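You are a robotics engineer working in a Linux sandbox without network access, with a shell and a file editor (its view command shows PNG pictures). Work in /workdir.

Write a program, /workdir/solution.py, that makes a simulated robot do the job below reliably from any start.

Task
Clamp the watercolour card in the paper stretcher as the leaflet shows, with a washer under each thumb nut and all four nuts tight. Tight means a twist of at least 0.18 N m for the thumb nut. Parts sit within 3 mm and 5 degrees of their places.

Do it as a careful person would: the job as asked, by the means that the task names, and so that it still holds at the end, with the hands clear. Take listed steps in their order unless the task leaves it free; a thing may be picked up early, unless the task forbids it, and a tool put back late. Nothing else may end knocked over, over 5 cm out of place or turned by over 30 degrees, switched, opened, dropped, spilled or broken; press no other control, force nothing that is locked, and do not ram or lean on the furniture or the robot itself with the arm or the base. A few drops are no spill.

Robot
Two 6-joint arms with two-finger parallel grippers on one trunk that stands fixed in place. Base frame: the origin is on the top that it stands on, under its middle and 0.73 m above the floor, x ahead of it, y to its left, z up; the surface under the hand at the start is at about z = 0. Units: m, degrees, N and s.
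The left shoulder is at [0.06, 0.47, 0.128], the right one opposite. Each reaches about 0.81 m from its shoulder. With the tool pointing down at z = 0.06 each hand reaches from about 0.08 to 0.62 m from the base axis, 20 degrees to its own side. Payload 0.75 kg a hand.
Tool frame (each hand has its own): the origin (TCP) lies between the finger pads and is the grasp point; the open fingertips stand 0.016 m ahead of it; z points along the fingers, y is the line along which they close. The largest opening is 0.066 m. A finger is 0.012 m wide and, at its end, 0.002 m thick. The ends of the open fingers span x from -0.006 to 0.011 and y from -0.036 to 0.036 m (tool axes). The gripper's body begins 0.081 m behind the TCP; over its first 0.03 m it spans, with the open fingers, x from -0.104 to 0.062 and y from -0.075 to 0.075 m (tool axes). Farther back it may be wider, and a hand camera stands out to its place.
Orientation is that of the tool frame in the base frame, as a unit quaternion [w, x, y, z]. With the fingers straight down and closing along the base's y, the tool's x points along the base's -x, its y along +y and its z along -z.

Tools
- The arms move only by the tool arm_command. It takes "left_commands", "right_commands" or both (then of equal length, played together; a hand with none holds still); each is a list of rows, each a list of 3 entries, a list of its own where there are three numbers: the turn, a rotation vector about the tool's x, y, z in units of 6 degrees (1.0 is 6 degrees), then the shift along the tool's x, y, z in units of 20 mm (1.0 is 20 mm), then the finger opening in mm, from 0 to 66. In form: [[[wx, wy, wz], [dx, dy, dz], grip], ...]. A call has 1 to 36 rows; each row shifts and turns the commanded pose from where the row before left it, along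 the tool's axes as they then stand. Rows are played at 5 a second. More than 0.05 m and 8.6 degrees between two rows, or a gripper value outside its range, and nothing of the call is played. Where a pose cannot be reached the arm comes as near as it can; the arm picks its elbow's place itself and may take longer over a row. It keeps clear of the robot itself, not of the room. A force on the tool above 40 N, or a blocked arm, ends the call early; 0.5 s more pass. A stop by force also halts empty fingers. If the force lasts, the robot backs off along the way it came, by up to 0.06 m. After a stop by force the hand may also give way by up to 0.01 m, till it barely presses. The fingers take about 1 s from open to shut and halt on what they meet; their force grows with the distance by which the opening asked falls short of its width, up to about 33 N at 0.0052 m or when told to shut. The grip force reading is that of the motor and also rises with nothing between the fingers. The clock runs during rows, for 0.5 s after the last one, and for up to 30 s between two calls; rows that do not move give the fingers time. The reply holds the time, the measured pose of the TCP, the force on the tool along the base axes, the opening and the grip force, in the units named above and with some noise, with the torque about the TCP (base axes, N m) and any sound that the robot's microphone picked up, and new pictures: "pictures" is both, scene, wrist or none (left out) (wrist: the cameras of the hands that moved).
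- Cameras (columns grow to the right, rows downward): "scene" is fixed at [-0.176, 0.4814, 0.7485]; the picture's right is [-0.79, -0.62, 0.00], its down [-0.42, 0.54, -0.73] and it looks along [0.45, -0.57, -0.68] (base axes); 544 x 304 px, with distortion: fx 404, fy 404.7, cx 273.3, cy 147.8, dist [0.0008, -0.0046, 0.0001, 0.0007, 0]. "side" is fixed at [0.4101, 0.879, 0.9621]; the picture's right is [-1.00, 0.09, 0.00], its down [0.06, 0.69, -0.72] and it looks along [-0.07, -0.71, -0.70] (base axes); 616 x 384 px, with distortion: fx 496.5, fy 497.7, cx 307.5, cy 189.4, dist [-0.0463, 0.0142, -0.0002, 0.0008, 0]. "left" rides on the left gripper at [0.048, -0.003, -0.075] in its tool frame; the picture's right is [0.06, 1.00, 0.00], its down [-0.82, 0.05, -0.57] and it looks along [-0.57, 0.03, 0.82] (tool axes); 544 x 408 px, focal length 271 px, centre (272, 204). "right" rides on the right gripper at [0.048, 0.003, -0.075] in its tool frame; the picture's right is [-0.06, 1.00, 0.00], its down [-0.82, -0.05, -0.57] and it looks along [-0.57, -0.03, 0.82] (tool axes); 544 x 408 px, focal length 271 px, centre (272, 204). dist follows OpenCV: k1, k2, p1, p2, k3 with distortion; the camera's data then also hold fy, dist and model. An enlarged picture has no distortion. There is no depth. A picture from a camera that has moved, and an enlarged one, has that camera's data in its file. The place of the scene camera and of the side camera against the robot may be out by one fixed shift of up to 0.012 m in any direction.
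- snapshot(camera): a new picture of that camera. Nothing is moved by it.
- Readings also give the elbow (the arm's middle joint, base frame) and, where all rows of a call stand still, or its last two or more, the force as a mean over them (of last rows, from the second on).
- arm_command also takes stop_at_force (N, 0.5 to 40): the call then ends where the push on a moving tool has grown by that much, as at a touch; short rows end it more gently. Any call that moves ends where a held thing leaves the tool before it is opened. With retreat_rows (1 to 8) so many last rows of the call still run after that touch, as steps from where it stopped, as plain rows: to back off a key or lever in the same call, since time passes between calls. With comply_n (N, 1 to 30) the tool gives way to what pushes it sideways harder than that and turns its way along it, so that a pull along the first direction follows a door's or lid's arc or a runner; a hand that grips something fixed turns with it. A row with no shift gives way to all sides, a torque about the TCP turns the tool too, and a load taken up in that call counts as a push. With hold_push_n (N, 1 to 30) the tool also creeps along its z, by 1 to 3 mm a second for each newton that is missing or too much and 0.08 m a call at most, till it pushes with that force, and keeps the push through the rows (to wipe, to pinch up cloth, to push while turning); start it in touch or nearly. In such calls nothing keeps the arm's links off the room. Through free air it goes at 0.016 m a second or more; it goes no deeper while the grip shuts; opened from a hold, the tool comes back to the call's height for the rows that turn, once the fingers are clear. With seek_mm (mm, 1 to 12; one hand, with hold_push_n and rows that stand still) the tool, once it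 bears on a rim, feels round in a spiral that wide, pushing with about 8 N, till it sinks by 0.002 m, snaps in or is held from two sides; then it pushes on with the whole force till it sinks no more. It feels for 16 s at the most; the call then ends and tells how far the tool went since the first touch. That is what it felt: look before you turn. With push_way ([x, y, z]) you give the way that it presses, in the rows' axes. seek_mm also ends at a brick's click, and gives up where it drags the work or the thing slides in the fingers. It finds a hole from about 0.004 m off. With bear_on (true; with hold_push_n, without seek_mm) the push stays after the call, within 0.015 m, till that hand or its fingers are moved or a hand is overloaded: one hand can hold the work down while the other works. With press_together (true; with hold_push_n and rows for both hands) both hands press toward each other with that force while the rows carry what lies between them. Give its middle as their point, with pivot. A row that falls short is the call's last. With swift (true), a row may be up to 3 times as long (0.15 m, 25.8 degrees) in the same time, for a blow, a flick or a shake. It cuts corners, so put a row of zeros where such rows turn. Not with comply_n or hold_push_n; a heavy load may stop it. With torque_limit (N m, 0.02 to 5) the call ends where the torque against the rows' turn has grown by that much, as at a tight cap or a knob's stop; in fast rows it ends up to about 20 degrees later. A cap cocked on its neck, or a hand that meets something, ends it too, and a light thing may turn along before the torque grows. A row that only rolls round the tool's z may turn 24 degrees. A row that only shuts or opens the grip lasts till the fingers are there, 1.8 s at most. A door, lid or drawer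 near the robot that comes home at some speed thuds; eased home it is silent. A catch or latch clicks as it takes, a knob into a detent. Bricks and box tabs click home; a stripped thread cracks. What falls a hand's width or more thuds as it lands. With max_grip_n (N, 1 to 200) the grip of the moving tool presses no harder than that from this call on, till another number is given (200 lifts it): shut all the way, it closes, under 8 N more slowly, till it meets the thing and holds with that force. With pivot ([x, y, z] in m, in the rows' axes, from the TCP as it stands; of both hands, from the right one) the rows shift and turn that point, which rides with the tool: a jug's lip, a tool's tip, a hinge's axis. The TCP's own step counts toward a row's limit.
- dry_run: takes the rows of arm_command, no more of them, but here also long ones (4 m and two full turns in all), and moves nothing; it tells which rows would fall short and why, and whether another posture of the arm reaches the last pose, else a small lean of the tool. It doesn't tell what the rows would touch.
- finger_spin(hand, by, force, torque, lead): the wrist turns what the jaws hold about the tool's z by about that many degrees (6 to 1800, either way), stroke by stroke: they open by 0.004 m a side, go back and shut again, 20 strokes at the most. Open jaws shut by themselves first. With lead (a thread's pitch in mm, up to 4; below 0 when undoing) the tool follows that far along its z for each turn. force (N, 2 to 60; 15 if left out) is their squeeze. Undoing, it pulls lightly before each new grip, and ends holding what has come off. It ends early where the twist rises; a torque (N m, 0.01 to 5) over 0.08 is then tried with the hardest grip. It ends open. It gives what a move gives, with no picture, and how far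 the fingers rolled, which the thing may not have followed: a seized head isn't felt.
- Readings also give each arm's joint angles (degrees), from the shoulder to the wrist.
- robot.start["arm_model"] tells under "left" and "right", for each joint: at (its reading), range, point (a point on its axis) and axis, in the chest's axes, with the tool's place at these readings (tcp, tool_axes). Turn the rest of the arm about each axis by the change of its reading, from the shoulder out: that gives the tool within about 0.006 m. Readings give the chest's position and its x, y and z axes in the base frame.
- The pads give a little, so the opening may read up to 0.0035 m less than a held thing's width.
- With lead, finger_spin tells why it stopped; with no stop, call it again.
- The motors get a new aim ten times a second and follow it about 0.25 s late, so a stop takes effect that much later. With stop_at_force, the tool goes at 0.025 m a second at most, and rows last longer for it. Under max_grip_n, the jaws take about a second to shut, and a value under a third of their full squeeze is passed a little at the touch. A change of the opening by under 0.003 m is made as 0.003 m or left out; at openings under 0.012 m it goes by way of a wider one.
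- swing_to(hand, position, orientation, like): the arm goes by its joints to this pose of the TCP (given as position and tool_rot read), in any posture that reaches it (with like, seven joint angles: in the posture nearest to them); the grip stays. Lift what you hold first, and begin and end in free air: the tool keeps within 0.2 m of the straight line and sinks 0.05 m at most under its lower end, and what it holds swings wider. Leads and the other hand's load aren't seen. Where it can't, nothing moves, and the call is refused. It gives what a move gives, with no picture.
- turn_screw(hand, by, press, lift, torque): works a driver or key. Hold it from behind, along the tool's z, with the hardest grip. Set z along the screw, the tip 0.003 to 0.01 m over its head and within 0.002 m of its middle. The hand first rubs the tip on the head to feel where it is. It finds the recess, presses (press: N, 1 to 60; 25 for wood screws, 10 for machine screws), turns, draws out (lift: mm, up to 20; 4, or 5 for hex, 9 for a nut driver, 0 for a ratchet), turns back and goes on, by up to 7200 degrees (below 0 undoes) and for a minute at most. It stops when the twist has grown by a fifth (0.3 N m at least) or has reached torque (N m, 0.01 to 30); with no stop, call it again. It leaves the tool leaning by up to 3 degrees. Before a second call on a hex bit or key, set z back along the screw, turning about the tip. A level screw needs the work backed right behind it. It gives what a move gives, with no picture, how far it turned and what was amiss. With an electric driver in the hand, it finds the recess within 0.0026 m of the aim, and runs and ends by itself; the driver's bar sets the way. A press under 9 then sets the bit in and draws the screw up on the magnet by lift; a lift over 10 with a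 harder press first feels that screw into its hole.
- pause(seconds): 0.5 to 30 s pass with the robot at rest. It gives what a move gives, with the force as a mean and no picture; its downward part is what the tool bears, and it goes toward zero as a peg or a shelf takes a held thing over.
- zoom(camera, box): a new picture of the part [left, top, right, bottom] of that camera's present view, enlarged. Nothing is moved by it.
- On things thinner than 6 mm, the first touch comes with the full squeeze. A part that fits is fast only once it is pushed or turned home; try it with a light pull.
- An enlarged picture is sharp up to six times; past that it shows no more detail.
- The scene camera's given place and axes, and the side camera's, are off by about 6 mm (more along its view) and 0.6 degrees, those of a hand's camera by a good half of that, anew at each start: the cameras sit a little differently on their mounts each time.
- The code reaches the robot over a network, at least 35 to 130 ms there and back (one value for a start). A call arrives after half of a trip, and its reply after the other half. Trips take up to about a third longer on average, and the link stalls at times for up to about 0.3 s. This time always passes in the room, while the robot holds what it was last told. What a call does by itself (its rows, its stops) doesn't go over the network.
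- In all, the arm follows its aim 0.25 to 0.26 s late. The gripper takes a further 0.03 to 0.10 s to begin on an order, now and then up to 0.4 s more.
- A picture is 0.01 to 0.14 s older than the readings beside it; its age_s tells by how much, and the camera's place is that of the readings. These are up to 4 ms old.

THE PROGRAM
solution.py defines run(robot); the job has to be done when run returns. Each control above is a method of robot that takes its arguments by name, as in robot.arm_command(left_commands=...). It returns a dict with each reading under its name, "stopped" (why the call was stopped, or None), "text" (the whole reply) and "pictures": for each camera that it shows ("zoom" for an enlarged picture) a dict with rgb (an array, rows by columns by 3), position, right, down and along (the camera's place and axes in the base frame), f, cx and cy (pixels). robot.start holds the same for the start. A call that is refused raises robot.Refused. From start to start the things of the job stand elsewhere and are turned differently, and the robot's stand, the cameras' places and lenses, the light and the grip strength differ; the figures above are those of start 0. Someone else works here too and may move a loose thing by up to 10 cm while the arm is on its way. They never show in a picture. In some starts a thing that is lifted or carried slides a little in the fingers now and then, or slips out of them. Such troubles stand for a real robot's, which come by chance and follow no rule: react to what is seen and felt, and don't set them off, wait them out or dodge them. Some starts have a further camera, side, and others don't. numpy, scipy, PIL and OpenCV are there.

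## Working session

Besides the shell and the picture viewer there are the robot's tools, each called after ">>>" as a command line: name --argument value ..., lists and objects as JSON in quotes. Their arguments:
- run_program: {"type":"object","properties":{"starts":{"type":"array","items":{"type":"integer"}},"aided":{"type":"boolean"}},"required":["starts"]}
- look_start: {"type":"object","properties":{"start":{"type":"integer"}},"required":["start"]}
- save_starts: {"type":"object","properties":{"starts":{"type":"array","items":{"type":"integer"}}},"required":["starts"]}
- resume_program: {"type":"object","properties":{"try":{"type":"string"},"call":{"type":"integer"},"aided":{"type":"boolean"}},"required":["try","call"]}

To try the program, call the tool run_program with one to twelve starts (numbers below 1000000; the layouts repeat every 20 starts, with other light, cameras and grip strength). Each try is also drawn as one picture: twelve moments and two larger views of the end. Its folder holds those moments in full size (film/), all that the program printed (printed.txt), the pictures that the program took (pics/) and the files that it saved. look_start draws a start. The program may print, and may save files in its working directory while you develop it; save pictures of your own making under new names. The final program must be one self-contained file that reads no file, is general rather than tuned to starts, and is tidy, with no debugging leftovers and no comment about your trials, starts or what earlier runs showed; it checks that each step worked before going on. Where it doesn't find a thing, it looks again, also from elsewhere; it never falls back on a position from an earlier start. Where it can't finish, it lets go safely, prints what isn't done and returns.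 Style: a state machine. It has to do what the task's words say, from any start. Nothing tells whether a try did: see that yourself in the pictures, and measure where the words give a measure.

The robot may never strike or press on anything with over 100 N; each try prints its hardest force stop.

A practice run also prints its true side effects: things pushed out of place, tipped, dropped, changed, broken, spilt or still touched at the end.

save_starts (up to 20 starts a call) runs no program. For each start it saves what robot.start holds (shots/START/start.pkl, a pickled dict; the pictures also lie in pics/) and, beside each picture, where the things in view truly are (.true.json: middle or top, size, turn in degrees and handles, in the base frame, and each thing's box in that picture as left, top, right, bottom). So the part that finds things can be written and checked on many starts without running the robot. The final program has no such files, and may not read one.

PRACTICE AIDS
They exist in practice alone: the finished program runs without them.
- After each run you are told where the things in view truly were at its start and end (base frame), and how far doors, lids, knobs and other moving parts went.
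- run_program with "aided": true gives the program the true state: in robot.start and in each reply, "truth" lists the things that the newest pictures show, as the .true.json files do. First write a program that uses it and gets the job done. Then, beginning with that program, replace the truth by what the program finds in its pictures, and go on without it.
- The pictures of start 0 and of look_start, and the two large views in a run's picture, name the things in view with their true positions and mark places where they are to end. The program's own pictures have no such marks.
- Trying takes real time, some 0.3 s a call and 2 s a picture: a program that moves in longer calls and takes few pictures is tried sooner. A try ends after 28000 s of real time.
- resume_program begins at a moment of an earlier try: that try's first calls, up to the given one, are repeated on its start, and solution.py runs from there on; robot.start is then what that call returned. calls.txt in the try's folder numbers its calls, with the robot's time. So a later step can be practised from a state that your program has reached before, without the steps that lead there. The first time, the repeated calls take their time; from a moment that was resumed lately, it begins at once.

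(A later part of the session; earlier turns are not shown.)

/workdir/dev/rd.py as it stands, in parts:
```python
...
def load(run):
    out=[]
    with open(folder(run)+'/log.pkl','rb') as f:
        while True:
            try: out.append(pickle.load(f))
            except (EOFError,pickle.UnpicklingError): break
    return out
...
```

```bash
cd /workdir && cut -c1-300 runs/023_start6/out.txt | sed -n 150,230p; cut -c1-260 runs/021_start6/out.txt | head -60
```

```text
   check thumb nut 0.89 0.77 [ 0.19 -0.09  0.   -0.54 -0.31 -0.49]     TRUE err [-0.7 -0.2  1.2]  tilt 0/0 [0.229, 0.044, 0.02] #619
   check thumb nut 0.90 0.78 [ 0.15 -0.03  0.    0.12  0.23 -0.2 ]     TRUE err [-0.6  0.   1. ]  tilt 0/0 [0.229, 0.044, 0.02] #621
   at grasp [ 0.46  0.01 -0.15  0.01  1.42  1.17] [0.6 1.4 2.8]
   check thumb nut 0.91 0.83 [ 0.21 -0.03  0.    0.01 -0.28 -0.14]     TRUE err [-0.6 -0.3  0.8]  tilt 0/0 [0.229, 0.044, 0.02] #622
   shut gap 23.2
   grip thumb nut 0.90 0.91 0.78 [ 0.01 -0.11  0.12 -1.18  0.11 -2.62] gap 23.2
   lifted TRUE err [-1.1 -0.8  1.3]  tilt 1/1 [0.227, 0.044, 0.045] #624
[624 t=1478 r=644 c=15] SEAT 
   grip thumb nut 0.86 0.88 0.73 [ 0.26  0.09 -0.02  0.05 -0.01 -0.08] gap 23.2
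   base 0.76 0.00 14 [ 0.    0.   -0.22 -0.38 -0.55 -0.  ]
   dab 0 [0. 0. 0. 0. 0. 0.]
   over [ 0.03 -0.01  0.06  0.07  0.17 -0.46] [0.6 0.3 1.9]
   grip thumb nut 0.85 0.87 0.66 [ 0.01 -0.3  -0.   -0.08 -0.01  0.1 ] gap 23.2
   lower [ 0.24 -0.17  0.08 -0.55 -0.53  0.2 ] [0.8 0.9 2. ]     TRUE err [-0.8 -1.1  1. ]  tilt 0/0 [0.441, -0.172, 0.073] #628
   grip thumb nut 0.85 0.86 0.64 [ 0.12  0.02 -0.01 -0.08  0.    0.12] gap 23.2
   lower [ 0.09  0.04 -0.12 -0.45 -0.67  0.3 ] [-2.6 -0.3  4.1]     TRUE err [-0.7 -1.3  1.1]  tilt 0/0 [0.441, -0.172, 0.07] #629
   grip thumb nut 0.85 0.85 0.64 [ 0.12 -0.2  -0.01 -0.12 -0.01  0.16] gap 23.2
   lower [ 0.08 -0.02 -0.11 -0.65 -0.87  0.62] [-3.2 -2.7  2.2]     TRUE err [-0.9 -1.5  1. ]  tilt 0/0 [0.441, -0.172, 0.07] #630
[632 t=1489 r=654 c=16] VERIFY 
   base 0.91 0.36 23 [-0.   -0.   -0.05 -0.25 -0.07 -0.  ]
   seated? 0.85 0.75 2 [ 0.24 -1.07 -0.    0.6  -0.25  5.94]     TRUE err [ 0.  -1.   0.3]  tilt 1/0 [0.441, -0.172, 0.07] #634
[634 t=1495 r=657 c=16] TIGHTEN 
   stance right cost 0 lean 0
   stroke None [-0.48 -0.47  1.78] gap 21.5 [5.7 2.4 1.1] 0.07 0.08     TRUE err [-1.1 -1.2  3.1]  tilt 180/4 [0.441, -0.172, 0.074] #640
   stroke None [-2.44 -3.05 -3.07] gap 23.2 [-2.  -2.5  0.7] 0.10 0.07     TRUE err [-2.  -2.8  3.3]  tilt 179/0 [0.44, -0.173, 0.069] #645
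   stroke None [-1.77 -0.39 -0.42] gap 21.7 [-0.8  0.2 -1.5] 0.07 0.04     TRUE err [-0.4 -0.2  3.9]  tilt 180/1 [0.439, -0.173, 0.071] #650
TROUBLE the fingers missed a thumb nut
[653 t=1555 r=708 c=16] RECOVER 
[655 t=1557 r=708 c=17] CHOOSE 
[655 t=1557 r=708 c=17] VERIFY 
   base 0.33 0.04 99 [-0.   -0.   -0.52 -1.95 -1.73  0.  ]
   seated? 0.16 0.04 2 [-1.04  1.72  0.    1.34  0.83  3.6 ]     TRUE err [13.8  6.1 -1.1]  tilt 2/0 [0.428, -0.178, 0.069] #657
   base 0.03 0.00 83 [ 0.    0.   -0.18 -0.04 -1.56 -0.  ]
   seated? 0.22 0.07 2 [-0.51  0.83 -0.    1.51  0.88  4.81]     TRUE err [13.9  6.1  0.2]  tilt 1/0 [0.428, -0.178, 0.069] #659
TROUBLE the thumb nut is not at its place
[659 t=1574 r=715 c=17] RECOVER 
[659 t=1574 r=715 c=17] CHOOSE 
[659 t=1574 r=715 c=17] VERIFY 
   base 0.34 0.01 108 [-0.   -0.   -0.47 -2.29 -2.01  0.  ]
   seated? 0.18 0.05 2 [0.07 2.05 0.   1.72 0.81 5.59]     TRUE err [14.1  6.1  0.9]  tilt 2/0 [0.428, -0.178, 0.069] #661
   base 0.06 0.00 27 [ 0.    0.   -0.14 -0.02 -1.03 -0.  ]
   seated? 0.18 0.05 2 [-1.    0.96 -0.    1.86  0.78  4.46]     TRUE err [14.3  6.  -0.2]  tilt 1/0 [0.428, -0.178, 0.069] #663
TROUBLE the thumb nut is not at its place
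[663 t=1592 r=722 c=18] RECOVER 
[663 t=1592 r=722 c=18] CHOOSE 
[663 t=1592 r=722 c=18] VERIFY 
   base 0.23 0.00 23 [ 0.    0.   -0.19 -0.05 -1.85 -0.  ]
   seated? 0.19 0.05 2 [0.06 1.61 0.   1.41 0.4  5.91]     TRUE err [13.8  5.6  1.3]  tilt 2/0 [0.428, -0.178, 0.069] #665
   base 0.23 0.06 260 [ 0.    0.   -0.24 -0.4  -0.77 -0.  ]
   seated? 0.20 0.07 2 [-0.48  0.75  0.    1.02  1.01  3.83]     TRUE err [13.4  6.3 -0.8]  tilt 1/0 [0.428, -0.178, 0.069] #667
TROUBLE the thumb nut is not at its place
[667 t=1606 r=728 c=19] RECOVER 
[667 t=1606 r=728 c=19] CHOOSE 
[667 t=1606 r=728 c=19] VERIFY 
   base 0.13 0.01 113 [-0.   -0.   -0.38 -0.08  0.95  0.  ]
   seated? 0.25 0.11 2 [ 0.75  0.71 -0.   -0.94  0.69 10.08]     TRUE err [11.5  5.9  5.4]  tilt 1/0 [0.428, -0.178, 0.069] #669
   base 0.25 0.00 49 [ 0.    0.   -0.27 -0.01 -2.72 -0.  ]
   seated? 0.18 0.05 2 [-0.26  1.66  0.    1.72  0.77  6.65]     TRUE err [14.1  6.   2. ]  tilt 2/0 [0.428, -0.178, 0.069] #671
TROUBLE the thumb nut is not at its place
[671 t=1622 r=735 c=20] RECOVER 
[672 t=1623 r=735 c=20] CHOOSE 
[672 t=1623 r=735 c=20] VERIFY 
   base 0.16 0.04 115 [ 0.   -0.   -0.25 -1.81 -1.22 -0.  ]
   seated? 0.21 0.07 2 [-0.63  1.93  0.    1.58  0.75  4.77]     TRUE err [14.   6.   0.1]  tilt 2/0 [0.428, -0.178, 0.069] #675
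   base 0.53 0.07 146 [-0.    0.   -1.68 -0.24 -0.36  0.01]
   seated? 0.33 0.07 2 [-0.31 -3.34 -0.   -2.17 -0.1   6.3 ]     TRUE err [6.6 2.5 1.6]  tilt 3/0 [0.428, -0.178, 0.069] #677
TROUBLE the thumb nut is not at its place
[677 t=1647 r=744 c=21] RECOVER 
[677 t=1647 r=744 c=21] CHOOSE 
[677 t=1647 r=744 c=21] VERIFY 
   base 0.43 0.29 189 [-0.    0.    0.07  1.13 -0.74 -0.  ]
   seated? 0.44 0.15 2 [-0.41 -0.77  0.   -3.68 -0.51  6.69]     TRUE err [5.1 2.1 2. ]  tilt 1/0 [0.428, -0.178, 0.069] #679
   base 0.26 0.00 44 [-0.   -0.   -0.55 -1.21 -2.07  0.  ]
   seated? 0.29 0.07 2 [ 0.8   0.57  0.    0.14 -0.63  4.53]     TRUE err [ 8.9  2.  -0.1]  tilt 1/0 [0.428, -0.178, 0.069] #682
TROUBLE the thumb nut is not at its place
[682 t=1669 r=752 c=22] RECOVER 
[682 t=1669 r=752 c=22] CHOOSE 
[682 t=1669 r=752 c=22] VERIFY 
   base 0.02 0.00 39 [ 0.   -0.    0.09  0.21  0.48  0.  ]
   seated? 0.28 0.03 2 [ 0.02  0.08 -0.   -0.64 -0.85  4.95]     TRUE err [8.1 1.7 0.3]  tilt 0/0 [0.428, -0.178, 0.069] #684
   base 0.58 0.13 187 [-0.   -0.   -1.32  0.08 -0.32  0.01]
resumed /workdir/runs/020_start6/ck_345_783.1.pkl
[345 t=783 r=0 c=1] CHOOSE 
[345 t=783 r=0 c=1] VERIFY 
   base 0.46 0.24 89 [ 0.   -0.   -0.27  0.09 -0.45 -0.01]
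   seated? 0.87 0.87 2 [ 0.11  0.44  0.   -0.64  0.03  6.24]     TRUE err [-1.3 -0.   0.6]  tilt 0/0 [0.278, -0.171, 0.07] #347
[347 t=788 r=2 c=2] TIGHTEN 
right 0.14036309212978348 0
at None off [ 0.57 -0.35 -0.2 ] q6 -148.2 cmd -147.6 gap 36.9 0.2 [ 2.9  2.9 -1.5] T 0.080 798.7 [([0.278, -0.171, 0.07], 129.0)] []
turn None off [-0.38  0.13 -0.28] q6 151.4 cmd 152.4 gap 23.6 10.2 [4.2 4.3 0.5] T 0.110 803.1 [([0.277, -0.171, 0.069], -161.0)] []
back None off [-1.23 -0.36  0.12] q6 -147.3 cmd -147.6 gap 36.7 0.2 [ 1.6  2.7 -1.5] T 0.000 806.7 [([0.277, -0.171, 0.069], -161.0)] []
turn None off [-1.05  0.86  0.32] q6 151.1 cmd 152.4 gap 23.6 9.7 [2.8 2.3 0.9] T 0.070 811.9 [([0.277, -0.171, 0.068], -115.0)] []
back None off [-1.53 -1.21  0.3 ] q6 -147.4 cmd -147.6 gap 36.7 0.2 [ 0.7  0.8 -1.2] T -0.060 815.5 [([0.277, -0.171, 0.068], -115.0)] []
turn None off [-1.07 -0.63  0.35] q6 151.5 cmd 152.4 gap 25.3 10.5 [2.6 1.  0.3] T 0.110 821.5 [([0.277, -0.172, 0.067], -55.0)] []
back None off [-1.31 -0.95  0.79] q6 -147.2 cmd -147.6 gap 37.2 0.1 [ 0.3  0.6 -0.9] T -0.030 825.4 [([0.277, -0.172, 0.067], -55.0)] []
turn None off [-1.68 -1.34  0.5 ] q6 151.2 cmd 152.4 gap 23.6 8.8 [ 0.6 -0.5  0.6] T 0.080 830.1 [([0.276, -0.172, 0.067], 19.0)] []
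back None off [-1.31 -1.3   0.77] q6 -147.6 cmd -147.6 gap 36.7 0.1 [ 1.1  1.6 -0.3] T -0.050 833.9 [([0.276, -0.172, 0.067], 18.0)] []
turn None off [-1.75 -0.53  0.4 ] q6 151.4 cmd 152.4 gap 25.3 9.7 [3.3 2.2 0.7] T 0.080 838.6 [([0.276, -0.172, 0.066], 79.0)] []
back None off [-1.86 -1.87  0.6 ] q6 -147.5 cmd -147.6 gap 37.2 0.1 [ 0.3  0.  -0.9] T -0.070 842.7 [([0.276, -0.172, 0.066], 79.0)] []
turn None off [-1.91 -1.29  0.41] q6 151.3 cmd 152.4 gap 23.6 9.8 [0.6 0.1 0.1] T 0.080 848.9 [([0.276, -0.172, 0.065], 154.0)] []
back None off [-1.59 -1.3   0.79] q6 -147.3 cmd -147.6 gap 36.7 0.2 [-0.7 -0.1 -0.2] T -0.060 852.5 [([0.276, -0.172, 0.065], 153.0)] []
turn None off [-1.67 -0.7   0.41] q6 151.4 cmd 152.4 gap 25.3 10.0 [ 0.4  1.1 -0.3] T 0.060 858.1 [([0.276, -0.172, 0.064], -146.0)] []
back None off [-1.77 -1.83  0.85] q6 -147.3 cmd -147.6 gap 37.2 0.2 [-0.4 -0.2 -1.8] T -0.030 861.7 [([0.276, -0.172, 0.064], -147.0)] []
turn stopped in row 14 (right hand): the held thing left the tool; the commanded pose is now the measured one off [-4.38 15.68  5.96] q6 152.0 cmd 152.2 gap 0.0 25.3 [1.4 2.1 0.2] T -0.030 870.2 [([0.276, -0.173, 0.064], 103.0)] ['stopped in row 14 (right hand
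rest None off [-4.38 15.58  5.86] q6 151.9 cmd 152.2 gap 0.0 25.8 [1.4 1.6 1. ] T -0.020 871.8 [([0.276, -0.173, 0.064], 103.0)] []
open None off [-5.44 14.53  5.95] q6 152.0 cmd 152.2 gap 37.0 0.0 [-1.2 -2.4 -0.3] T 0.010 873.2 [([0.276, -0.173, 0.064], 103.0)] []
anchored None off [-6.21 13.26  5.6 ] q6 152.0 cmd 152.2 gap 37.0 0.0 [ 0.1 -0.6 -1.1] T 0.070 874.0 [([0.276, -0.173, 0.064], 103.0)] []
back None off [-9.25 -1.02  5.95] q6 -58.3 cmd -59.8 gap 33.6 0.0 [-11.8 -19.7  10.3] T -0.410 876.6 [([0.296, -0.152, 0.064], 104.0)] []
settled None off [-9.87 -0.1   6.06] q6 -59.3 cmd -59.0 gap 34.0 0.1 [-15.  -13.8  19.9] T 0.040 883.8 [([0.296, -0.152, 0.064], 104.0)] ['stops so far: 2, the hardest at 41 N']
shut None off [ 2.57  1.99 -1.17] q6 -59.3 cmd -59.0 gap 0.0 25.2 [-1.5 -1.5  0.9] T 0.070 885.2 [([0.296, -0.152, 0.064], 104.0)] ['stops so far: 2, the hardest at 41 N']
step None off [ 3.48  2.   -1.34] q6 -56.6 cmd -56.0 gap 0.0 25.2 [-0.4 -0.1  0.9] T 0.070 886.8 [([0.296, -0.152, 0.064], 104.0)] ['stops so far: 2, the hardest at 41 N']
step None off [ 3.3   1.85 -1.36] q6 -53.6 cmd -53.0 gap 0.0 25.4 [-0.9 -1.6  0.8] T 0.120 888.6 [([0.296, -0.152, 0.064], 104.0)] ['stops so far: 2, the hardest at 41 N']
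step None off [ 3.25  1.45 -1.54] q6 -50.6 cmd -50.0 gap 0.0 25.8 [-2.4 -3.7 -0.2] T 0.050 890.2 [([0.296, -0.152, 0.064], 104.0)] ['stops so far: 2, the hardest at 41 N']
step None off [ 3.85  1.61 -1.81] q6 -47.3 cmd -47.0 gap 0.0 25.9 [-0.8 -1.4 -0.9] T 0.080 891.8 [([0.296, -0.152, 0.064], 104.0)] ['stops so far: 2, the hardest at 41 N']
step None off [ 2.9   1.   -1.74] q6 -44.3 cmd -44.0 gap 0.0 25.3 [-1.9 -2.7 -0.4] T 0.030 893.4 [([0.296, -0.152, 0.064], 104.0)] ['stops so far: 2, the hardest at 41 N']
step None off [ 3.28  1.01 -1.63] q6 -41.5 cmd -41.0 gap 0.0 25.2 [-0.2 -1.1 -0.1] T 0.060 895.0 [([0.296, -0.152, 0.064], 104.0)] ['stops so far: 2, the hardest at 41 N']
step None off [ 3.32  1.42 -1.7 ] q6 -38.7 cmd -38.0 gap 0.0 25.6 [-1.7 -0.6  0.1] T 0.070 896.6 [([0.296, -0.152, 0.064], 104.0)] ['stops so far: 2, the hardest at 41 N']
step None off [ 3.34  1.82 -1.85] q6 -35.7 cmd -35.0 gap 0.0 25.5 [-1.5 -2.7  0.7] T 0.090 898.2 [([0.296, -0.152, 0.064], 104.0)] ['stops so far: 2, the hardest at 41 N']
step None off [ 3.16  1.53 -1.66] q6 -32.5 cmd -32.0 gap 0.0 25.3 [-1.2 -0.7  3.7] T 0.090 899.8 [([0.296, -0.152, 0.064], 104.0)] ['stops so far: 2, the hardest at 41 N']
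step None off [ 2.79  1.47 -1.82] q6 -29.4 cmd -29.0 gap 0.0 25.5 [-1.  -2.  -0.1] T 0.040 901.5 [([0.296, -0.152, 0.064], 104.0)] ['stops so far: 2, the hardest at 41 N']
step None off [ 2.63  1.68 -1.83] q6 -26.2 cmd -26.0 gap 0.0 25.7 [-2.9 -2.8  0.6] T 0.090 903.0 [([0.296, -0.152, 0.064], 104.0)] ['stops so far: 2, the hardest at 41 N']
step None off [ 2.09  2.05 -2.03] q6 -23.1 cmd -23.0 gap 0.0 25.4 [-1.3 -1.4  2.1] T 0.060 904.6 [([0.296, -0.152, 0.064], 104.0)] ['stops so far: 2, the hardest at 41 N']
step None off [ 1.96  2.22 -2.23] q6 -20.1 cmd -20.0 gap 0.0 25.0 [0.6 0.4 2. ] T 0.050 906.2 [([0.296, -0.152, 0.064], 104.0)] ['stops so far: 2, the hardest at 41 N']
step None off [ 2.1   2.04 -2.34] q6 -17.2 cmd -17.0 gap 0.0 25.5 [0.3 0.1 2. ] T 0.060 907.9 [([0.296, -0.152, 0.064], 104.0)] ['stops so far: 2, the hardest at 41 N']
step None off [ 1.88  2.24 -2.51] q6 -14.2 cmd -14.0 gap 0.0 25.4 [0.8 0.2 2.2] T 0.070 909.5 [([0.296, -0.152, 0.064], 104.0)] ['stops so far: 2, the hardest at 41 N']
step None off [ 1.81  1.86 -2.38] q6 -11.4 cmd -11.0 gap 0.0 25.4 [-2.5 -2.9  0.5] T 0.070 911.1 [([0.296, -0.152, 0.064], 104.0)] ['stops so far: 2, the hardest at 41 N']
step None off [ 2.65  1.75 -2.11] q6 -8.2 cmd -8.0 gap 0.0 25.9 [-1.6 -1.2  0.1] T 0.050 912.7 [([0.296, -0.152, 0.064], 104.0)] ['stops so far: 2, the hardest at 41 N']
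step None off [ 2.42  1.95 -2.25] q6 -5.6 cmd -5.0 gap 0.0 25.4 [ 0.2 -1.   0.2] T 0.100 914.3 [([0.296, -0.152, 0.064], 104.0)] ['stops so far: 2, the hardest at 41 N']
step None off [ 2.72  1.67 -2.37] q6 -2.5 cmd -2.0 gap 0.0 24.7 [-1.8 -1.4  0.6] T 0.060 915.9 [([0.296, -0.152, 0.064], 104.0)] ['stops so far: 2, the hardest at 41 N']
step None off [ 2.52  1.92 -2.13] q6 0.4 cmd 1.0 gap 0.0 25.2 [-0.1 -0.3  0.6] T 0.110 917.5 [([0.296, -0.152, 0.064], 104.0)] ['stops so far: 2, the hardest at 41 N']
step None off [ 2.9   1.44 -2.31] q6 3.6 cmd 4.0 gap 0.0 25.1 [-2.5 -1.4 -0.4] T 0.050 919.1 [([0.296, -0.152, 0.064], 104.0)] ['stops so far: 2, the hardest at 41 N']
step None off [ 2.97  1.71 -2.  ] q6 6.6 cmd 7.0 gap 0.0 25.7 [-0.9 -1.3 -0.3] T 0.070 920.7 [([0.296, -0.152, 0.064], 104.0)] ['stops so far: 2, the hardest at 41 N']
step None off [ 2.33  2.07 -2.31] q6 9.4 cmd 10.0 gap 0.0 24.9 [0.2 0.4 1.5] T 0.060 922.3 [([0.296, -0.152, 0.064], 104.0)] ['stops so far: 2, the hardest at 41 N']
step None off [ 2.54  1.21 -2.54] q6 12.5 cmd 13.0 gap 0.0 25.9 [-1.2 -2.1 -0.6] T 0.060 923.9 [([0.296, -0.152, 0.064], 104.0)] ['stops so far: 2, the hardest at 41 N']
open None off [ 3.46  2.13 -2.45] q6 12.9 cmd 13.0 gap 37.0 0.0 [1.1 1.1 0.1] T 0.100 925.5 [([0.296, -0.152, 0.064], 104.0)] ['stops so far: 2, the hardest at 41 N']
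up None off [ 9.86  2.31 32.24] q6 12.9 cmd 13.2 gap 37.0 0.1 [-0.7  0.  -3.6] T -0.070 926.9 [([0.296, -0.152, 0.064], 104.0)] ['stops so far: 2, the hardest at 41 N']
Traceback (most recent call last):
  File "solution.py", line 2177, in run
    if robot.start['time_s']>0: job=restore(robot);job.run(job.choose)
                                                   ~~~~~~~^^^^^^^^^^^^
  File "solution.py", line 2001, in run
```

```bash
cd /workdir && cat dev/rd.py && cat > dev/t_calls.py <<'EOF'
import sys; sys.path.insert(0,'/workdir/dev')
from rd import load
from dbg import *
run,n0,a,b=sys.argv[1],int(sys.argv[2]),int(sys.argv[3]),int(sys.argv[4])
L=load(run)
for i in range(a,b+1):
    name,k,o=L[i-n0]
    h='left' if 'left_commands' in k or k.get('hand')=='left' else 'right'
    rows=k.get(h+'_commands')
    s=''
    if rows: s='rows %d rot %s sh %s g %.0f'%(len(rows),(6*np.sum([r[0] for r in rows],0)).round(1),(20*np.sum([r[1] for r in rows],0)).round(1),rows[-1][2])
    print(i,h[0],name,s,{x:y for x,y in k.items() if x in('torque_limit','max_grip_n','stop_at_force')},'| p',(1000*np.array(o[h+'_position'])).round(1),'q6',o[h+'_joint angles'][-1],'gap %.1f'%(1000*o[h+'_finger_gap']),'F',o[h+'_force'],'T',o[h+'_ft_torque'][2],(o['stopped'] or '')[:70],[(t['centre'],t['yaw'],t['tilt']) for t in o.get('truth') or [] if t['name']=='thumb nut' and t['centre'][2]>.05])
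EOF
python3 dev/t_calls.py 023_start6 345 634 656
```

```text
import pickle,os,glob
def folder(run):
    p=f'/workdir/runs/{run}'
    return p if os.path.isdir(p) else sorted(glob.glob(p+'*'))[0]
def load(run):
    out=[]
    with open(folder(run)+'/log.pkl','rb') as f:
        while True:
            try: out.append(pickle.load(f))
            except (EOFError,pickle.UnpicklingError): break
    return out
def extra(o):
    return [l for l in o['text'].split('\n') if not (l.startswith(('left_','right_','chest','time_s')))]
634 r arm_command rows 19 rot [ 14.5  54.7 -62. ] sh [-55.3  25.2  19. ] g 66 {} | p [ 407.4 -126.1   95.9] q6 -57.7 gap 65.9 F [-4.8, -8.2, -0.5] T -0.08  [([0.281, 0.056, 0.064], 5.0, 0), ([0.445, 0.054, 0.064], 163.0, 0), ([0.441, -0.172, 0.07], 67.0, 0), ([0.277, -0.17, 0.064], 86.0, 0)]
635 r arm_command rows 22 rot [-29.4 -32.9  81.3] sh [ 46.3 -21.9  25.3] g 37 {} | p [ 438.5 -171.6  106.8] q6 2.1 gap 37.0 F [-0.5, -0.2, 2.0] T 0.07  [([0.281, 0.056, 0.064], 5.0, 0), ([0.445, 0.054, 0.064], 163.0, 0), ([0.441, -0.172, 0.07], 67.0, 0), ([0.277, -0.17, 0.064], 86.0, 0)]
636 r arm_command rows 4 rot [ 0.3 -0.   0.2] sh [-0.2 -2.8 30.5] g 37 {} | p [ 440.4 -171.4   77.1] q6 2.1 gap 37.0 F [1.0, 1.1, 1.7] T -0.05  [([0.281, 0.056, 0.064], 5.0, 0), ([0.445, 0.054, 0.064], 163.0, 0), ([0.441, -0.172, 0.07], 67.0, 0), ([0.277, -0.17, 0.064], 86.0, 0)]
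637 r arm_command rows 10 rot [  -0.    -0.  -147.2] sh [0. 0. 0.] g 37 {} | p [ 439.8 -173.3   72.5] q6 -144.7 gap 37.0 F [2.5, 2.3, 1.5] T -0.08  [([0.281, 0.056, 0.064], 5.0, 0), ([0.445, 0.054, 0.064], 163.0, 0), ([0.441, -0.172, 0.07], 67.0, 0), ([0.277, -0.17, 0.064], 86.0, 0)]
638 r arm_command rows 2 rot [ 1.   1.3 -0.4] sh [ -0.2  -6.5 -13.6] g 37 {} | p [ 439.1 -173.7   75.1] q6 -144.7 gap 37.0 F [2.0, 0.4, -2.3] T -0.05  [([0.281, 0.056, 0.064], 5.0, 0), ([0.445, 0.054, 0.064], 163.0, 0), ([0.441, -0.172, 0.07], 67.0, 0), ([0.277, -0.17, 0.064], 86.0, 0)]
639 r arm_command rows 2 rot [0. 0. 0.] sh [0. 0. 0.] g 0 {} | p [ 438.6 -172.5   75.6] q6 -144.6 gap 21.9 F [1.1, 0.3, 0.3] T -0.03  [([0.281, 0.056, 0.064], 5.0, 0), ([0.445, 0.053, 0.064], 163.0, 0), ([0.441, -0.173, 0.071], 74.0, 1), ([0.277, -0.17, 0.064], 86.0, 0)]
640 r arm_command rows 26 rot [  0.   0. 290.] sh [0. 0. 0.] g 0 {'torque_limit': 0.14} | p [ 439.5 -172.6   77.8] q6 144.8 gap 21.5 F [5.7, 2.4, 1.1] T 0.07  [([0.281, 0.056, 0.064], 5.0, 0), ([0.445, 0.054, 0.064], 163.0, 0), ([0.441, -0.172, 0.074], 144.0, 4), ([0.277, -0.17, 0.064], 86.0, 0)]
641 r arm_command rows 2 rot [0. 0. 0.] sh [0. 0. 0.] g 37 {} | p [ 439.5 -172.4   77.9] q6 145.2 gap 37.4 F [-0.9, -0.9, -2.3] T 0.09  [([0.281, 0.056, 0.064], 5.0, 0), ([0.445, 0.054, 0.064], 163.0, 0), ([0.441, -0.172, 0.07], 143.0, 0), ([0.277, -0.17, 0.064], 86.0, 0)]
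642 r arm_command rows 16 rot [  -0.     0.  -290.3] sh [0. 0. 0.] g 37 {} | p [ 439.  -171.6   78.6] q6 -144.6 gap 37.4 F [1.7, 1.0, -1.4] T -0.07  [([0.281, 0.056, 0.064], 5.0, 0), ([0.445, 0.054, 0.064], 163.0, 0), ([0.441, -0.172, 0.07], 143.0, 0), ([0.277, -0.17, 0.064], 86.0, 0)]
643 r arm_command rows 2 rot [-1.3 -1.6  0.4] sh [-4.4  3.4 13.7] g 37 {} | p [ 437.4 -172.8   74.2] q6 -144.7 gap 37.4 F [-2.6, -1.8, 0.2] T 0.06  [([0.281, 0.056, 0.064], 5.0, 0), ([0.445, 0.054, 0.064], 163.0, 0), ([0.441, -0.172, 0.07], 143.0, 0), ([0.277, -0.17, 0.064], 86.0, 0)]
644 r arm_command rows 2 rot [0. 0. 0.] sh [0. 0. 0.] g 0 {} | p [ 437.9 -172.5   74.1] q6 -144.7 gap 23.2 F [1.2, -0.5, 4.6] T 0.01  [([0.281, 0.056, 0.064], 5.0, 0), ([0.445, 0.054, 0.064], 163.0, 0), ([0.441, -0.172, 0.07], 143.0, 0), ([0.277, -0.17, 0.064], 86.0, 0)]
645 r arm_command rows 26 rot [ -0.   0. 290.] sh [0. 0. 0.] g 0 {'torque_limit': 0.14} | p [ 437.5 -175.1   72.9] q6 144.6 gap 23.2 F [-2.0, -2.5, 0.7] T 0.1  [([0.281, 0.056, 0.064], 5.0, 0), ([0.445, 0.053, 0.064], 163.0, 0), ([0.44, -0.173, 0.069], -145.0, 0), ([0.276, -0.169, 0.064], 85.0, 0)]
646 r arm_command rows 2 rot [0. 0. 0.] sh [0. 0. 0.] g 37 {} | p [ 436.6 -173.7   72.8] q6 145.4 gap 37.0 F [-3.9, -3.2, 0.2] T 0.08  [([0.281, 0.056, 0.064], 5.0, 0), ([0.445, 0.053, 0.064], 163.0, 0), ([0.44, -0.173, 0.069], -145.0, 0), ([0.276, -0.169, 0.064], 85.0, 0)]
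647 r arm_command rows 16 rot [   0.    -0.  -290.5] sh [0. 0. 0.] g 37 {} | p [ 437.9 -172.5   72.5] q6 -144.7 gap 37.0 F [3.5, 1.9, 2.9] T -0.04  [([0.281, 0.056, 0.064], 5.0, 0), ([0.445, 0.053, 0.064], 163.0, 0), ([0.44, -0.173, 0.069], -145.0, 0), ([0.276, -0.169, 0.064], 85.0, 0)]
648 r arm_command rows 2 rot [1.3 1.9 0.9] sh [  7.1  -0.  -15.5] g 37 {} | p [ 438.4 -173.2   74.2] q6 -144.7 gap 37.0 F [-0.4, -0.4, -3.3] T -0.03  [([0.281, 0.056, 0.064], 5.0, 0), ([0.445, 0.053, 0.064], 163.0, 0), ([0.44, -0.173, 0.069], -145.0, 0), ([0.276, -0.169, 0.064], 85.0, 0)]
649 r arm_command rows 2 rot [0. 0. 0.] sh [0. 0. 0.] g 0 {} | p [ 438.7 -173.3   74.8] q6 -144.7 gap 21.7 F [-1.8, -0.3, -0.6] T 0.03  [([0.281, 0.056, 0.064], 4.0, 0), ([0.445, 0.052, 0.064], 163.0, 0), ([0.439, -0.174, 0.07], -152.0, 0), ([0.275, -0.17, 0.064], 85.0, 0)]
650 r arm_command rows 26 rot [  0.   0. 290.] sh [0. 0. 0.] g 0 {'torque_limit': 0.14} | p [ 438.2 -172.5   75.6] q6 145.1 gap 21.7 F [-0.8, 0.2, -1.5] T 0.07  [([0.281, 0.057, 0.064], 4.0, 0), ([0.445, 0.053, 0.064], 163.0, 0), ([0.439, -0.173, 0.071], -82.0, 1), ([0.275, -0.169, 0.066], 85.0, 1)]
651 r arm_command rows 2 rot [0. 0. 0.] sh [0. 0. 0.] g 37 {} | p [ 441.6 -176.4   75.7] q6 145.1 gap 36.7 F [0.4, 0.6, -5.7] T -0.03  [([0.281, 0.057, 0.064], 4.0, 0), ([0.445, 0.05, 0.064], 162.0, 0), ([0.436, -0.175, 0.07], -82.0, 0), ([0.272, -0.169, 0.066], 85.0, 0)]
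652 r arm_command rows 16 rot [  -0.    -0.  -290.2] sh [0. 0. 0.] g 37 {} | p [ 440.3 -172.1   77.3] q6 -144.4 gap 36.7 F [2.7, 2.2, -1.1] T -0.08  [([0.281, 0.056, 0.064], 4.0, 0), ([0.445, 0.05, 0.064], 162.0, 0), ([0.436, -0.176, 0.069], 7.0, 0), ([0.273, -0.17, 0.065], 85.0, 0)]
653 r arm_command rows 2 rot [0. 0. 0.] sh [0. 0. 0.] g 0 {} | p [ 443.2 -175.9   78.2] q6 -144.4 gap 13.7 F [-0.5, -0.6, -0.1] T -0.04  [([0.281, 0.06, 0.064], 2.0, 0), ([0.445, 0.048, 0.064], 160.0, 0), ([0.428, -0.178, 0.069], 6.0, 0), ([0.265, -0.165, 0.065], 83.0, 0)]
654 r arm_command rows 2 rot [0. 0. 0.] sh [0. 0. 0.] g 26 {} | p [ 442.7 -176.2   78.5] q6 -144.4 gap 25.6 F [-1.3, -1.0, -1.7] T -0.03  [([0.281, 0.06, 0.064], 2.0, 0), ([0.445, 0.048, 0.064], 160.0, 0), ([0.428, -0.178, 0.069], 6.0, 0), ([0.265, -0.165, 0.065], 83.0, 0)]
655 r arm_command rows 2 rot [-0.1  0.2  0.7] sh [  2.2   2.4 -33.7] g 26 {} | p [ 442.5 -177.   108.2] q6 -144.4 gap 25.6 F [0.4, 0.3, -3.7] T 0.07  [([0.281, 0.06, 0.064], 2.0, 0), ([0.445, 0.048, 0.064], 160.0, 0), ([0.428, -0.178, 0.069], 6.0, 0), ([0.265, -0.165, 0.065], 83.0, 0)]
656 r arm_command rows 8 rot [  4.2 -15.5  44.6] sh [ -4.4  -1.5 -14.6] g 66 {} | p [ 442.7 -177.1  134.4] q6 -107.1 gap 65.7 F [-7.3, -4.6, -1.0] T 0.06  [([0.281, 0.06, 0.064], 2.0, 0), ([0.445, 0.048, 0.064], 160.0, 0), ([0.428, -0.178, 0.069], 6.0, 0), ([0.265, -0.165, 0.065], 83.0, 0)]
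```

```bash
cd /workdir && cat dev/src/30_vision.py dev/src/10_geometry.py
```

```text
# ---------------------------------------------------------------- pictures

def ramp(value, low, high):
    return np.clip((value - low) / (high - low), 0, 1)


def white_gains(rgb):
    """Channel gains that make the bright, nearly neutral pixels of a picture grey."""
    pixels = rgb[::3, ::3].reshape(-1, 3).astype(float) + 2
    tint = np.log(pixels[:, ::2] / pixels[:, 1:2])
    pale = (np.abs(tint).max(1) < 0.2) & (pixels[:, 1] > 130) & (pixels.max(1) < 245)
    if pale.sum() < 300:
        return None
    red, blue = np.exp(-np.median(tint[pale], 0))
    return np.array([red, 1.0, blue])


class View:
    """A picture with its camera's pose, and a likelihood map for each colour of the kit."""

    def __init__(self, picture, gains, camera=None):
        rgb = np.asarray(picture["rgb"])
        self.focal = np.array([picture["f"], picture.get("fy", picture["f"])], float)
        self.centre = np.array([picture["cx"], picture["cy"]], float) - 0.5
        if picture.get("dist") is not None:
            lens = np.array([[self.focal[0], 0, self.centre[0]], [0, self.focal[1], self.centre[1]], [0, 0, 1]])
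            rgb = cv2.undistort(rgb, lens, np.asarray(picture["dist"], float))
        self.camera = picture_pose(picture) if camera is None else camera
        self.glare = ramp(rgb.max(2).astype(np.float32), 235, 250)
        self.image = cv2.GaussianBlur(rgb.astype(np.float32), (0, 0), 0.6) * gains.astype(np.float32)
        self.height, self.width = rgb.shape[:2]
        self.blind = np.zeros((self.height, self.width), np.uint8)
        self.maps = {}

    def likely(self, colour):
        if colour not in self.maps:
            self.maps[colour] = self.colour_map(colour).astype(np.float32)
        return self.maps[colour]

    def colour_map(self, colour):
        soft = cv2.GaussianBlur(self.image, (0, 0), 0.7) + 5
        level = soft.max(2)
        red, blue = np.log(soft[..., 0] / soft[..., 1]), np.log(soft[..., 2] / soft[..., 1])
        if colour == "green":
            return ramp(-red - blue, 0.17, 0.33) * ramp(-red, 0.1, 0.25)
        if colour == "red":
            return ramp(red + 0.4 * blue, 0.25, 0.42)
        if colour == "wood":
            return ramp(red - blue, 0.14, 0.3) * ramp(red + 0.4 * blue, 0.42, 0.25)
        if colour == "brass":
            return ramp(-blue, 0.35, 0.7) * ramp(red, 0.65, 0.5)
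        if colour == "board":
            return ramp(blue - red, 0.04, 0.11) * ramp(-red - blue, 0.33, 0.17)
        if colour == "white":
            neutral = ramp(np.abs(red - blue), 0.25, 0.15) * ramp(blue - red, 0.13, 0.07) * ramp(level, 60, 100)
            return np.maximum(neutral, self.glare * ramp(red - blue, 0.2, 0.1))
        if colour == "dark":
            return ramp(np.log(level) + 2.5 * np.minimum(np.hypot(red, blue), 0.25), 5.6, 3.0)
        if colour == "black":
            return ramp(level, 90, 55)
        return np.ones_like(level)

    def sides(self, colour, lines):
        """Along lines of pixels: how likely the colour is just before and just after each of them."""
        inside = self.sample(self.likely(colour), lines)
        before, after = (inside[:, :-6] + inside[:, 1:-5]) / 2, (inside[:, 5:-1] + inside[:, 6:]) / 2
        if colour == "dark":
            return ramp(before, 0.15, 0.3), ramp(before - after, 0.06, 0.01)
        if colour == "brass":
            return np.maximum(before, self.sample(self.glare, lines[:, :-6])), after
        return before, after

    def project(self, points):
        local = apply(inverse(self.camera), points)
        return self.centre + self.focal * local[..., :2] / np.maximum(local[..., 2:], 1e-3)

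    def ray(self, pixels):
        flat = (np.asarray(pixels, float) - self.centre) / self.focal
        return np.concatenate([flat, np.ones_like(flat[..., :1])], -1) @ self.camera[:3, :3].T

    def on_plane(self, pixels, height):
        rays = self.ray(pixels)
        return self.camera[:3, 3] + rays * (height - self.camera[2, 3]) / np.minimum(rays[..., 2:], -1e-3)

    def shows(self, pixels, margin=3):
        inside = ((pixels >= margin) & (pixels <= (self.width - 1 - margin, self.height - 1 - margin))).all(-1)
        spots = np.where(inside[..., None], np.round(pixels), 0).astype(int)
        return inside & (self.blind[spots[..., 1], spots[..., 0]] == 0)

    def sample(self, plane, pixels):
        pixels = np.clip(pixels, -1e4, 1e4).astype(np.float32)
        return cv2.remap(plane, pixels[..., 0], pixels[..., 1], cv2.INTER_LINEAR,
                         borderMode=cv2.BORDER_REPLICATE)


def picture_pose(picture):
    axes = np.array([picture["right"], picture["down"], picture["along"]], float).T
    return pose(picture["position"], Rotation.from_matrix(axes).as_matrix())


class Trace:
    """The edges that a view offers near the outline of a shape: a few candidates for each point."""

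    CANDIDATES = 3

    def __init__(self, view, shape, place, reach, others=()):
        self.view = view
        eye = view.camera[:3, 3]
        points, along, inward, crease, weights = shape.edges(apply(inverse(place), eye))
        world = apply(place, points)
        pixels = view.project(world)
        keep = view.shows(pixels) & (apply(inverse(view.camera), world)[:, 2] > 0.01)
        for other, other_place in others:
            back = inverse(other_place)
            keep &= ~other.hides(apply(back, eye), apply(back, world))
        self.points, self.weights = points[keep], weights[keep]
        if not keep.any():
            return
        pixels, crease = pixels[keep], crease[keep]
        tangent = view.project(apply(place, self.points + 1e-4 * along[keep])) - pixels
        tangent /= np.linalg.norm(tangent, axis=1)[:, None] + 1e-12
        normal = tangent[:, ::-1] * (1, -1)
        into = view.project(apply(place, self.points + 1e-4 * inward[keep])) - pixels
        normal *= np.where((into * normal).sum(1) > 0, -1, 1)[:, None]
        steps = np.arange(-reach - 3, reach + 4)
        lines = pixels[:, None] + steps[None, :, None] * normal[:, None]
        profile = sum(view.sample(view.image, lines + side * tangent[:, None]) for side in (-1, 0, 1)) / 3
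        before, after = view.sides(shape.colour, lines)
        contrast = (np.linalg.norm(profile[:, 4:-2] - profile[:, 2:-4], axis=2)
                    / (np.linalg.norm(profile[:, 3:-3], axis=2) + 40))
        light = profile ** GAMMA
        slope = np.linalg.norm(light[:, 4:-2] - light[:, 2:-4], axis=2)
        score = np.sqrt(np.minimum(contrast, 0.3) / 0.3) * ramp(contrast, 0.015, 0.04) * before
        score *= np.where(crease[:, None], 0.6 + 0.4 * after, 1 - 0.85 * after)
        score *= view.shows(lines[:, 3:-3], 1)
        peak = (slope[:, 1:-1] >= slope[:, :-2]) & (slope[:, 1:-1] > slope[:, 2:])
        score = score[:, 1:-1] * peak
        best = np.argsort(-score, 1)[:, :self.CANDIDATES]
        left, middle, right = (np.take_along_axis(slope, best + k, 1) for k in range(3))
        fine = np.clip(0.5 * (left - right) / np.minimum(left - 2 * middle + right, -1e-6), -0.5, 0.5)
        self.normal = normal
        self.scores = np.take_along_axis(score, best, 1)
        self.targets = (pixels * normal).sum(1)[:, None] + best + 1 - reach + fine

    def match(self, place, width):
        """For each point: the miss in pixels, how much it counts, and its change with the pose."""
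        view = self.view
        world = apply(place, self.points)
        local = apply(inverse(view.camera), world)
        depth = np.maximum(local[:, 2], 1e-3)
        pixels = view.centre + view.focal * local[:, :2] / depth[:, None]
        misses = self.targets - (pixels * self.normal).sum(1)[:, None]
        trust = self.scores * np.exp(-0.5 * (misses / width) ** 2)
        best = trust.argmax(1)[:, None]
        scaled = self.normal * view.focal / depth[:, None]
        pull = np.c_[scaled, -(scaled * local[:, :2]).sum(1) / depth] @ view.camera[:3, :3].T
        slopes = np.c_[np.cross(world - place[:3, 3], pull), pull]
        return (np.take_along_axis(misses, best, 1)[:, 0],
                np.take_along_axis(trust, best, 1)[:, 0] * self.weights, slopes)


class Fit:
    """The pose of a shape that brings its edges onto those of some views, given a guess and its spread.

    Support is the share of the edges that were found; weakest is that share in the worst direction.
    """

    POINTS_ALIKE = 8.0

    def __init__(self, views, shape, guess, covariance, reaches=(10, 5, 3), others=()):
        self.place, self.support, self.weakest, self.count = guess, 0.0, 0.0, 0
        self.information = np.zeros((6, 6))
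        prior = np.linalg.inv(covariance)
        for reach in reaches:
            traces = [Trace(view, shape, self.place, reach, others) for view in views]
            traces = [trace for trace in traces if len(trace.points)]
            self.count = sum(len(trace.points) for trace in traces)
            if self.count < 6:
                self.support = self.weakest = 0.0
                break
            for width in np.array([0.6, 0.45, 0.3, 0.25]) * reach:
                misses, trust, slopes = self.match(traces, width)
                weights = trust / (self.POINTS_ALIKE * (0.4 * max(width, 0.8)) ** 2)
                self.information = slopes.T @ (slopes * weights[:, None])
                pull = slopes.T @ (weights * misses) + prior @ difference(guess, self.place)
                self.place = moved(self.place, np.linalg.solve(self.information + prior, pull))
            weights = np.concatenate([trace.weights for trace in traces])
            met = np.minimum(2 * self.match(traces, 0.9)[1], weights)
            offered, found = (slopes[:, 3:].T @ (slopes[:, 3:] * share[:, None]) for share in (weights, met))
            self.support = met.sum() / weights.sum()
            self.weakest = np.linalg.eigvals(np.linalg.solve(offered + 1e4 * np.eye(3), found)).real.min()
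        self.covariance = np.linalg.inv(self.information + prior)

    def match(self, traces, width):
        return [np.concatenate(part) for part in zip(*(trace.match(self.place, width) for trace in traces))]


def overlap(view, shape, place, others=()):
    """How well the shape's silhouette and its colour cover each other near its outline, from 0 to 1."""
    pixels = view.project(apply(place, shape.points))
    margin = 0.004 * view.focal[0] / np.linalg.norm(place[:3, 3] - view.camera[:3, 3]) + 2
    low = np.maximum(pixels.min(0) - margin, 0)
    high = np.minimum(pixels.max(0) + margin, (view.width, view.height))
    if (high - low).min() < 4:
        return 0.0
    step = max(1.0, np.sqrt(np.prod(high - low) / 4000))
    grid = np.stack(np.meshgrid(*(np.arange(a, b, step) for a, b in zip(low, high))), -1)
    eye = view.camera[:3, 3]
    rays = view.ray(grid.reshape(-1, 2))

    def covered(solid, at, ends):
        return solid.hides(apply(inverse(at), eye), apply(inverse(at), ends)).reshape(grid.shape[:2])

    inside = covered(shape, place, eye + 2 * rays)
    counted = (cv2.distanceTransform(np.uint8(~inside), cv2.DIST_L2, 3) <= margin / step + 0.5) & view.shows(grid)
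    for other, other_place in others:
        counted &= ~covered(other, other_place, view.on_plane(grid.reshape(-1, 2), place[2, 3]))
    colour = view.sample(view.likely(shape.colour), grid)
    if shape.colour == "brass":
        colour = np.maximum(colour, inside * view.sample(view.glare, grid))
    return float(np.minimum(inside, colour)[counted].sum() / (np.maximum(inside, colour)[counted].sum() + 1))


def slide_onto(view, shape, place, reach):
    """The pose shifted across the line of sight to where the shape's outline meets its colour best."""
    points, _, inward, crease, _ = shape.edges(apply(inverse(place), view.camera[:3, 3]))
    pixels = view.project(apply(place, points))
    keep = ~crease & (np.abs(pixels - view.centre) < view.centre + reach).all(1)
    if keep.sum() < 6:
        return place
    pixels = pixels[keep]
    into = view.project(apply(place, points[keep] + 1e-4 * inward[keep])) - pixels
    into *= 4 / (np.linalg.norm(into, axis=1)[:, None] + 1e-12)
    plane = cv2.GaussianBlur(view.likely(shape.colour), (0, 0), 2.5)
    grid = np.arange(-reach, reach + 1, 3)
    shifts = np.stack(np.meshgrid(grid, grid), -1).reshape(-1, 2)
    spots = pixels[None] + shifts[:, None]
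    gain = (view.sample(plane, spots + into) - view.sample(plane, spots - into)) * view.shows(spots)
    best = shifts[(gain.sum(1) - 0.002 * len(pixels) * np.linalg.norm(shifts, axis=1) / 3).argmax()]
    depth = np.median(apply(inverse(view.camera), apply(place, points[keep]))[:, 2])
    return shifted(place, view.camera[:3, :2] @ (best * depth / view.focal))


# ---------------------------------------------------------------- geometry

AHEAD, LEFT, UP = np.eye(3)
DOWNWARD = np.diag([-1.0, 1.0, -1.0])


def unit(v):
    v = np.asarray(v, float)
    return v / max(np.linalg.norm(v), 1e-12)


def turn(vector):
    """Rotation matrix of a rotation vector in radians."""
    return cv2.Rodrigues(np.asarray(vector, float))[0]


def about(axis, degrees):
    return turn(unit(axis) * np.radians(degrees))


def rotvec(matrix):
    sine = np.array([matrix[2, 1] - matrix[1, 2], matrix[0, 2] - matrix[2, 0], matrix[1, 0] - matrix[0, 1]]) / 2
    cosine = (np.trace(matrix) - 1) / 2
    if cosine < -0.9:
        return Rotation.from_matrix(matrix).as_rotvec()
    return unit(sine) * np.arctan2(np.linalg.norm(sine), cosine)


def angle_between(a, b):
    return np.degrees(np.arccos(np.clip(unit(a) @ unit(b), -1, 1)))


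def swing(a, b):
    """The least rotation that takes direction a to direction b."""
    axis = np.cross(a, b)
    if np.linalg.norm(axis) < 1e-9:
        axis = np.cross(a, [0.3, 0.5, 0.8])
    return about(axis, angle_between(a, b))


def leaning(yaw, pitch=0.0, roll=0.0):
    """Axes of a tool that points down, turned by yaw, then tipped toward its camera and to its side."""
    return about(UP, yaw) @ DOWNWARD @ about(LEFT, pitch) @ about(AHEAD, roll)


def pose(position=(0, 0, 0), axes=None):
    matrix = np.eye(4)
    matrix[:3, 3] = position
    if axes is not None:
        matrix[:3, :3] = axes
    return matrix


def inverse(matrix):
    return pose(-matrix[:3, :3].T @ matrix[:3, 3], matrix[:3, :3].T)


def apply(matrix, points):
    return np.asarray(points, float) @ matrix[:3, :3].T + matrix[:3, 3]


def moved(matrix, step):
    """The pose turned about its own origin by step[:3] and shifted by step[3:] (outer axes)."""
    return pose(matrix[:3, 3] + step[3:], turn(step[:3]) @ matrix[:3, :3])


def shifted(matrix, shift):
    return pose(matrix[:3, 3] + shift, matrix[:3, :3])


def difference(a, b):
    """The step for which moved(b, step) is a."""
    return np.r_[rotvec(a[:3, :3] @ b[:3, :3].T), a[:3, 3] - b[:3, 3]]


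def between(start, end, stride, degrees):
    """Poses on the straight way from start (left out) to end, at most a stride and an angle apart."""
    step = difference(end, start)
    count = max(np.linalg.norm(step[3:]) / stride, np.degrees(np.linalg.norm(step[:3])) / degrees)
    return [moved(start, step * share) for share in np.linspace(0, 1, int(count) + 2)[1:]]


def heading(vector):
    return np.degrees(np.arctan2(vector[1], vector[0]))


def wrap(degrees, period=360):
    return (degrees + period / 2) % period - period / 2


def spread(degrees, metres, origin=None, pivot=None):
    """Covariance of a pose at origin that may turn about pivot and may shift."""
    sigma = np.r_[np.radians(np.broadcast_to(degrees, 3)), np.broadcast_to(metres, 3)]
    carry = np.eye(6)
    if pivot is not None:
        carry[3:, :3] = np.cross(np.eye(3), np.asarray(origin) - pivot).T
    return carry @ np.diag(sigma ** 2) @ carry.T
```

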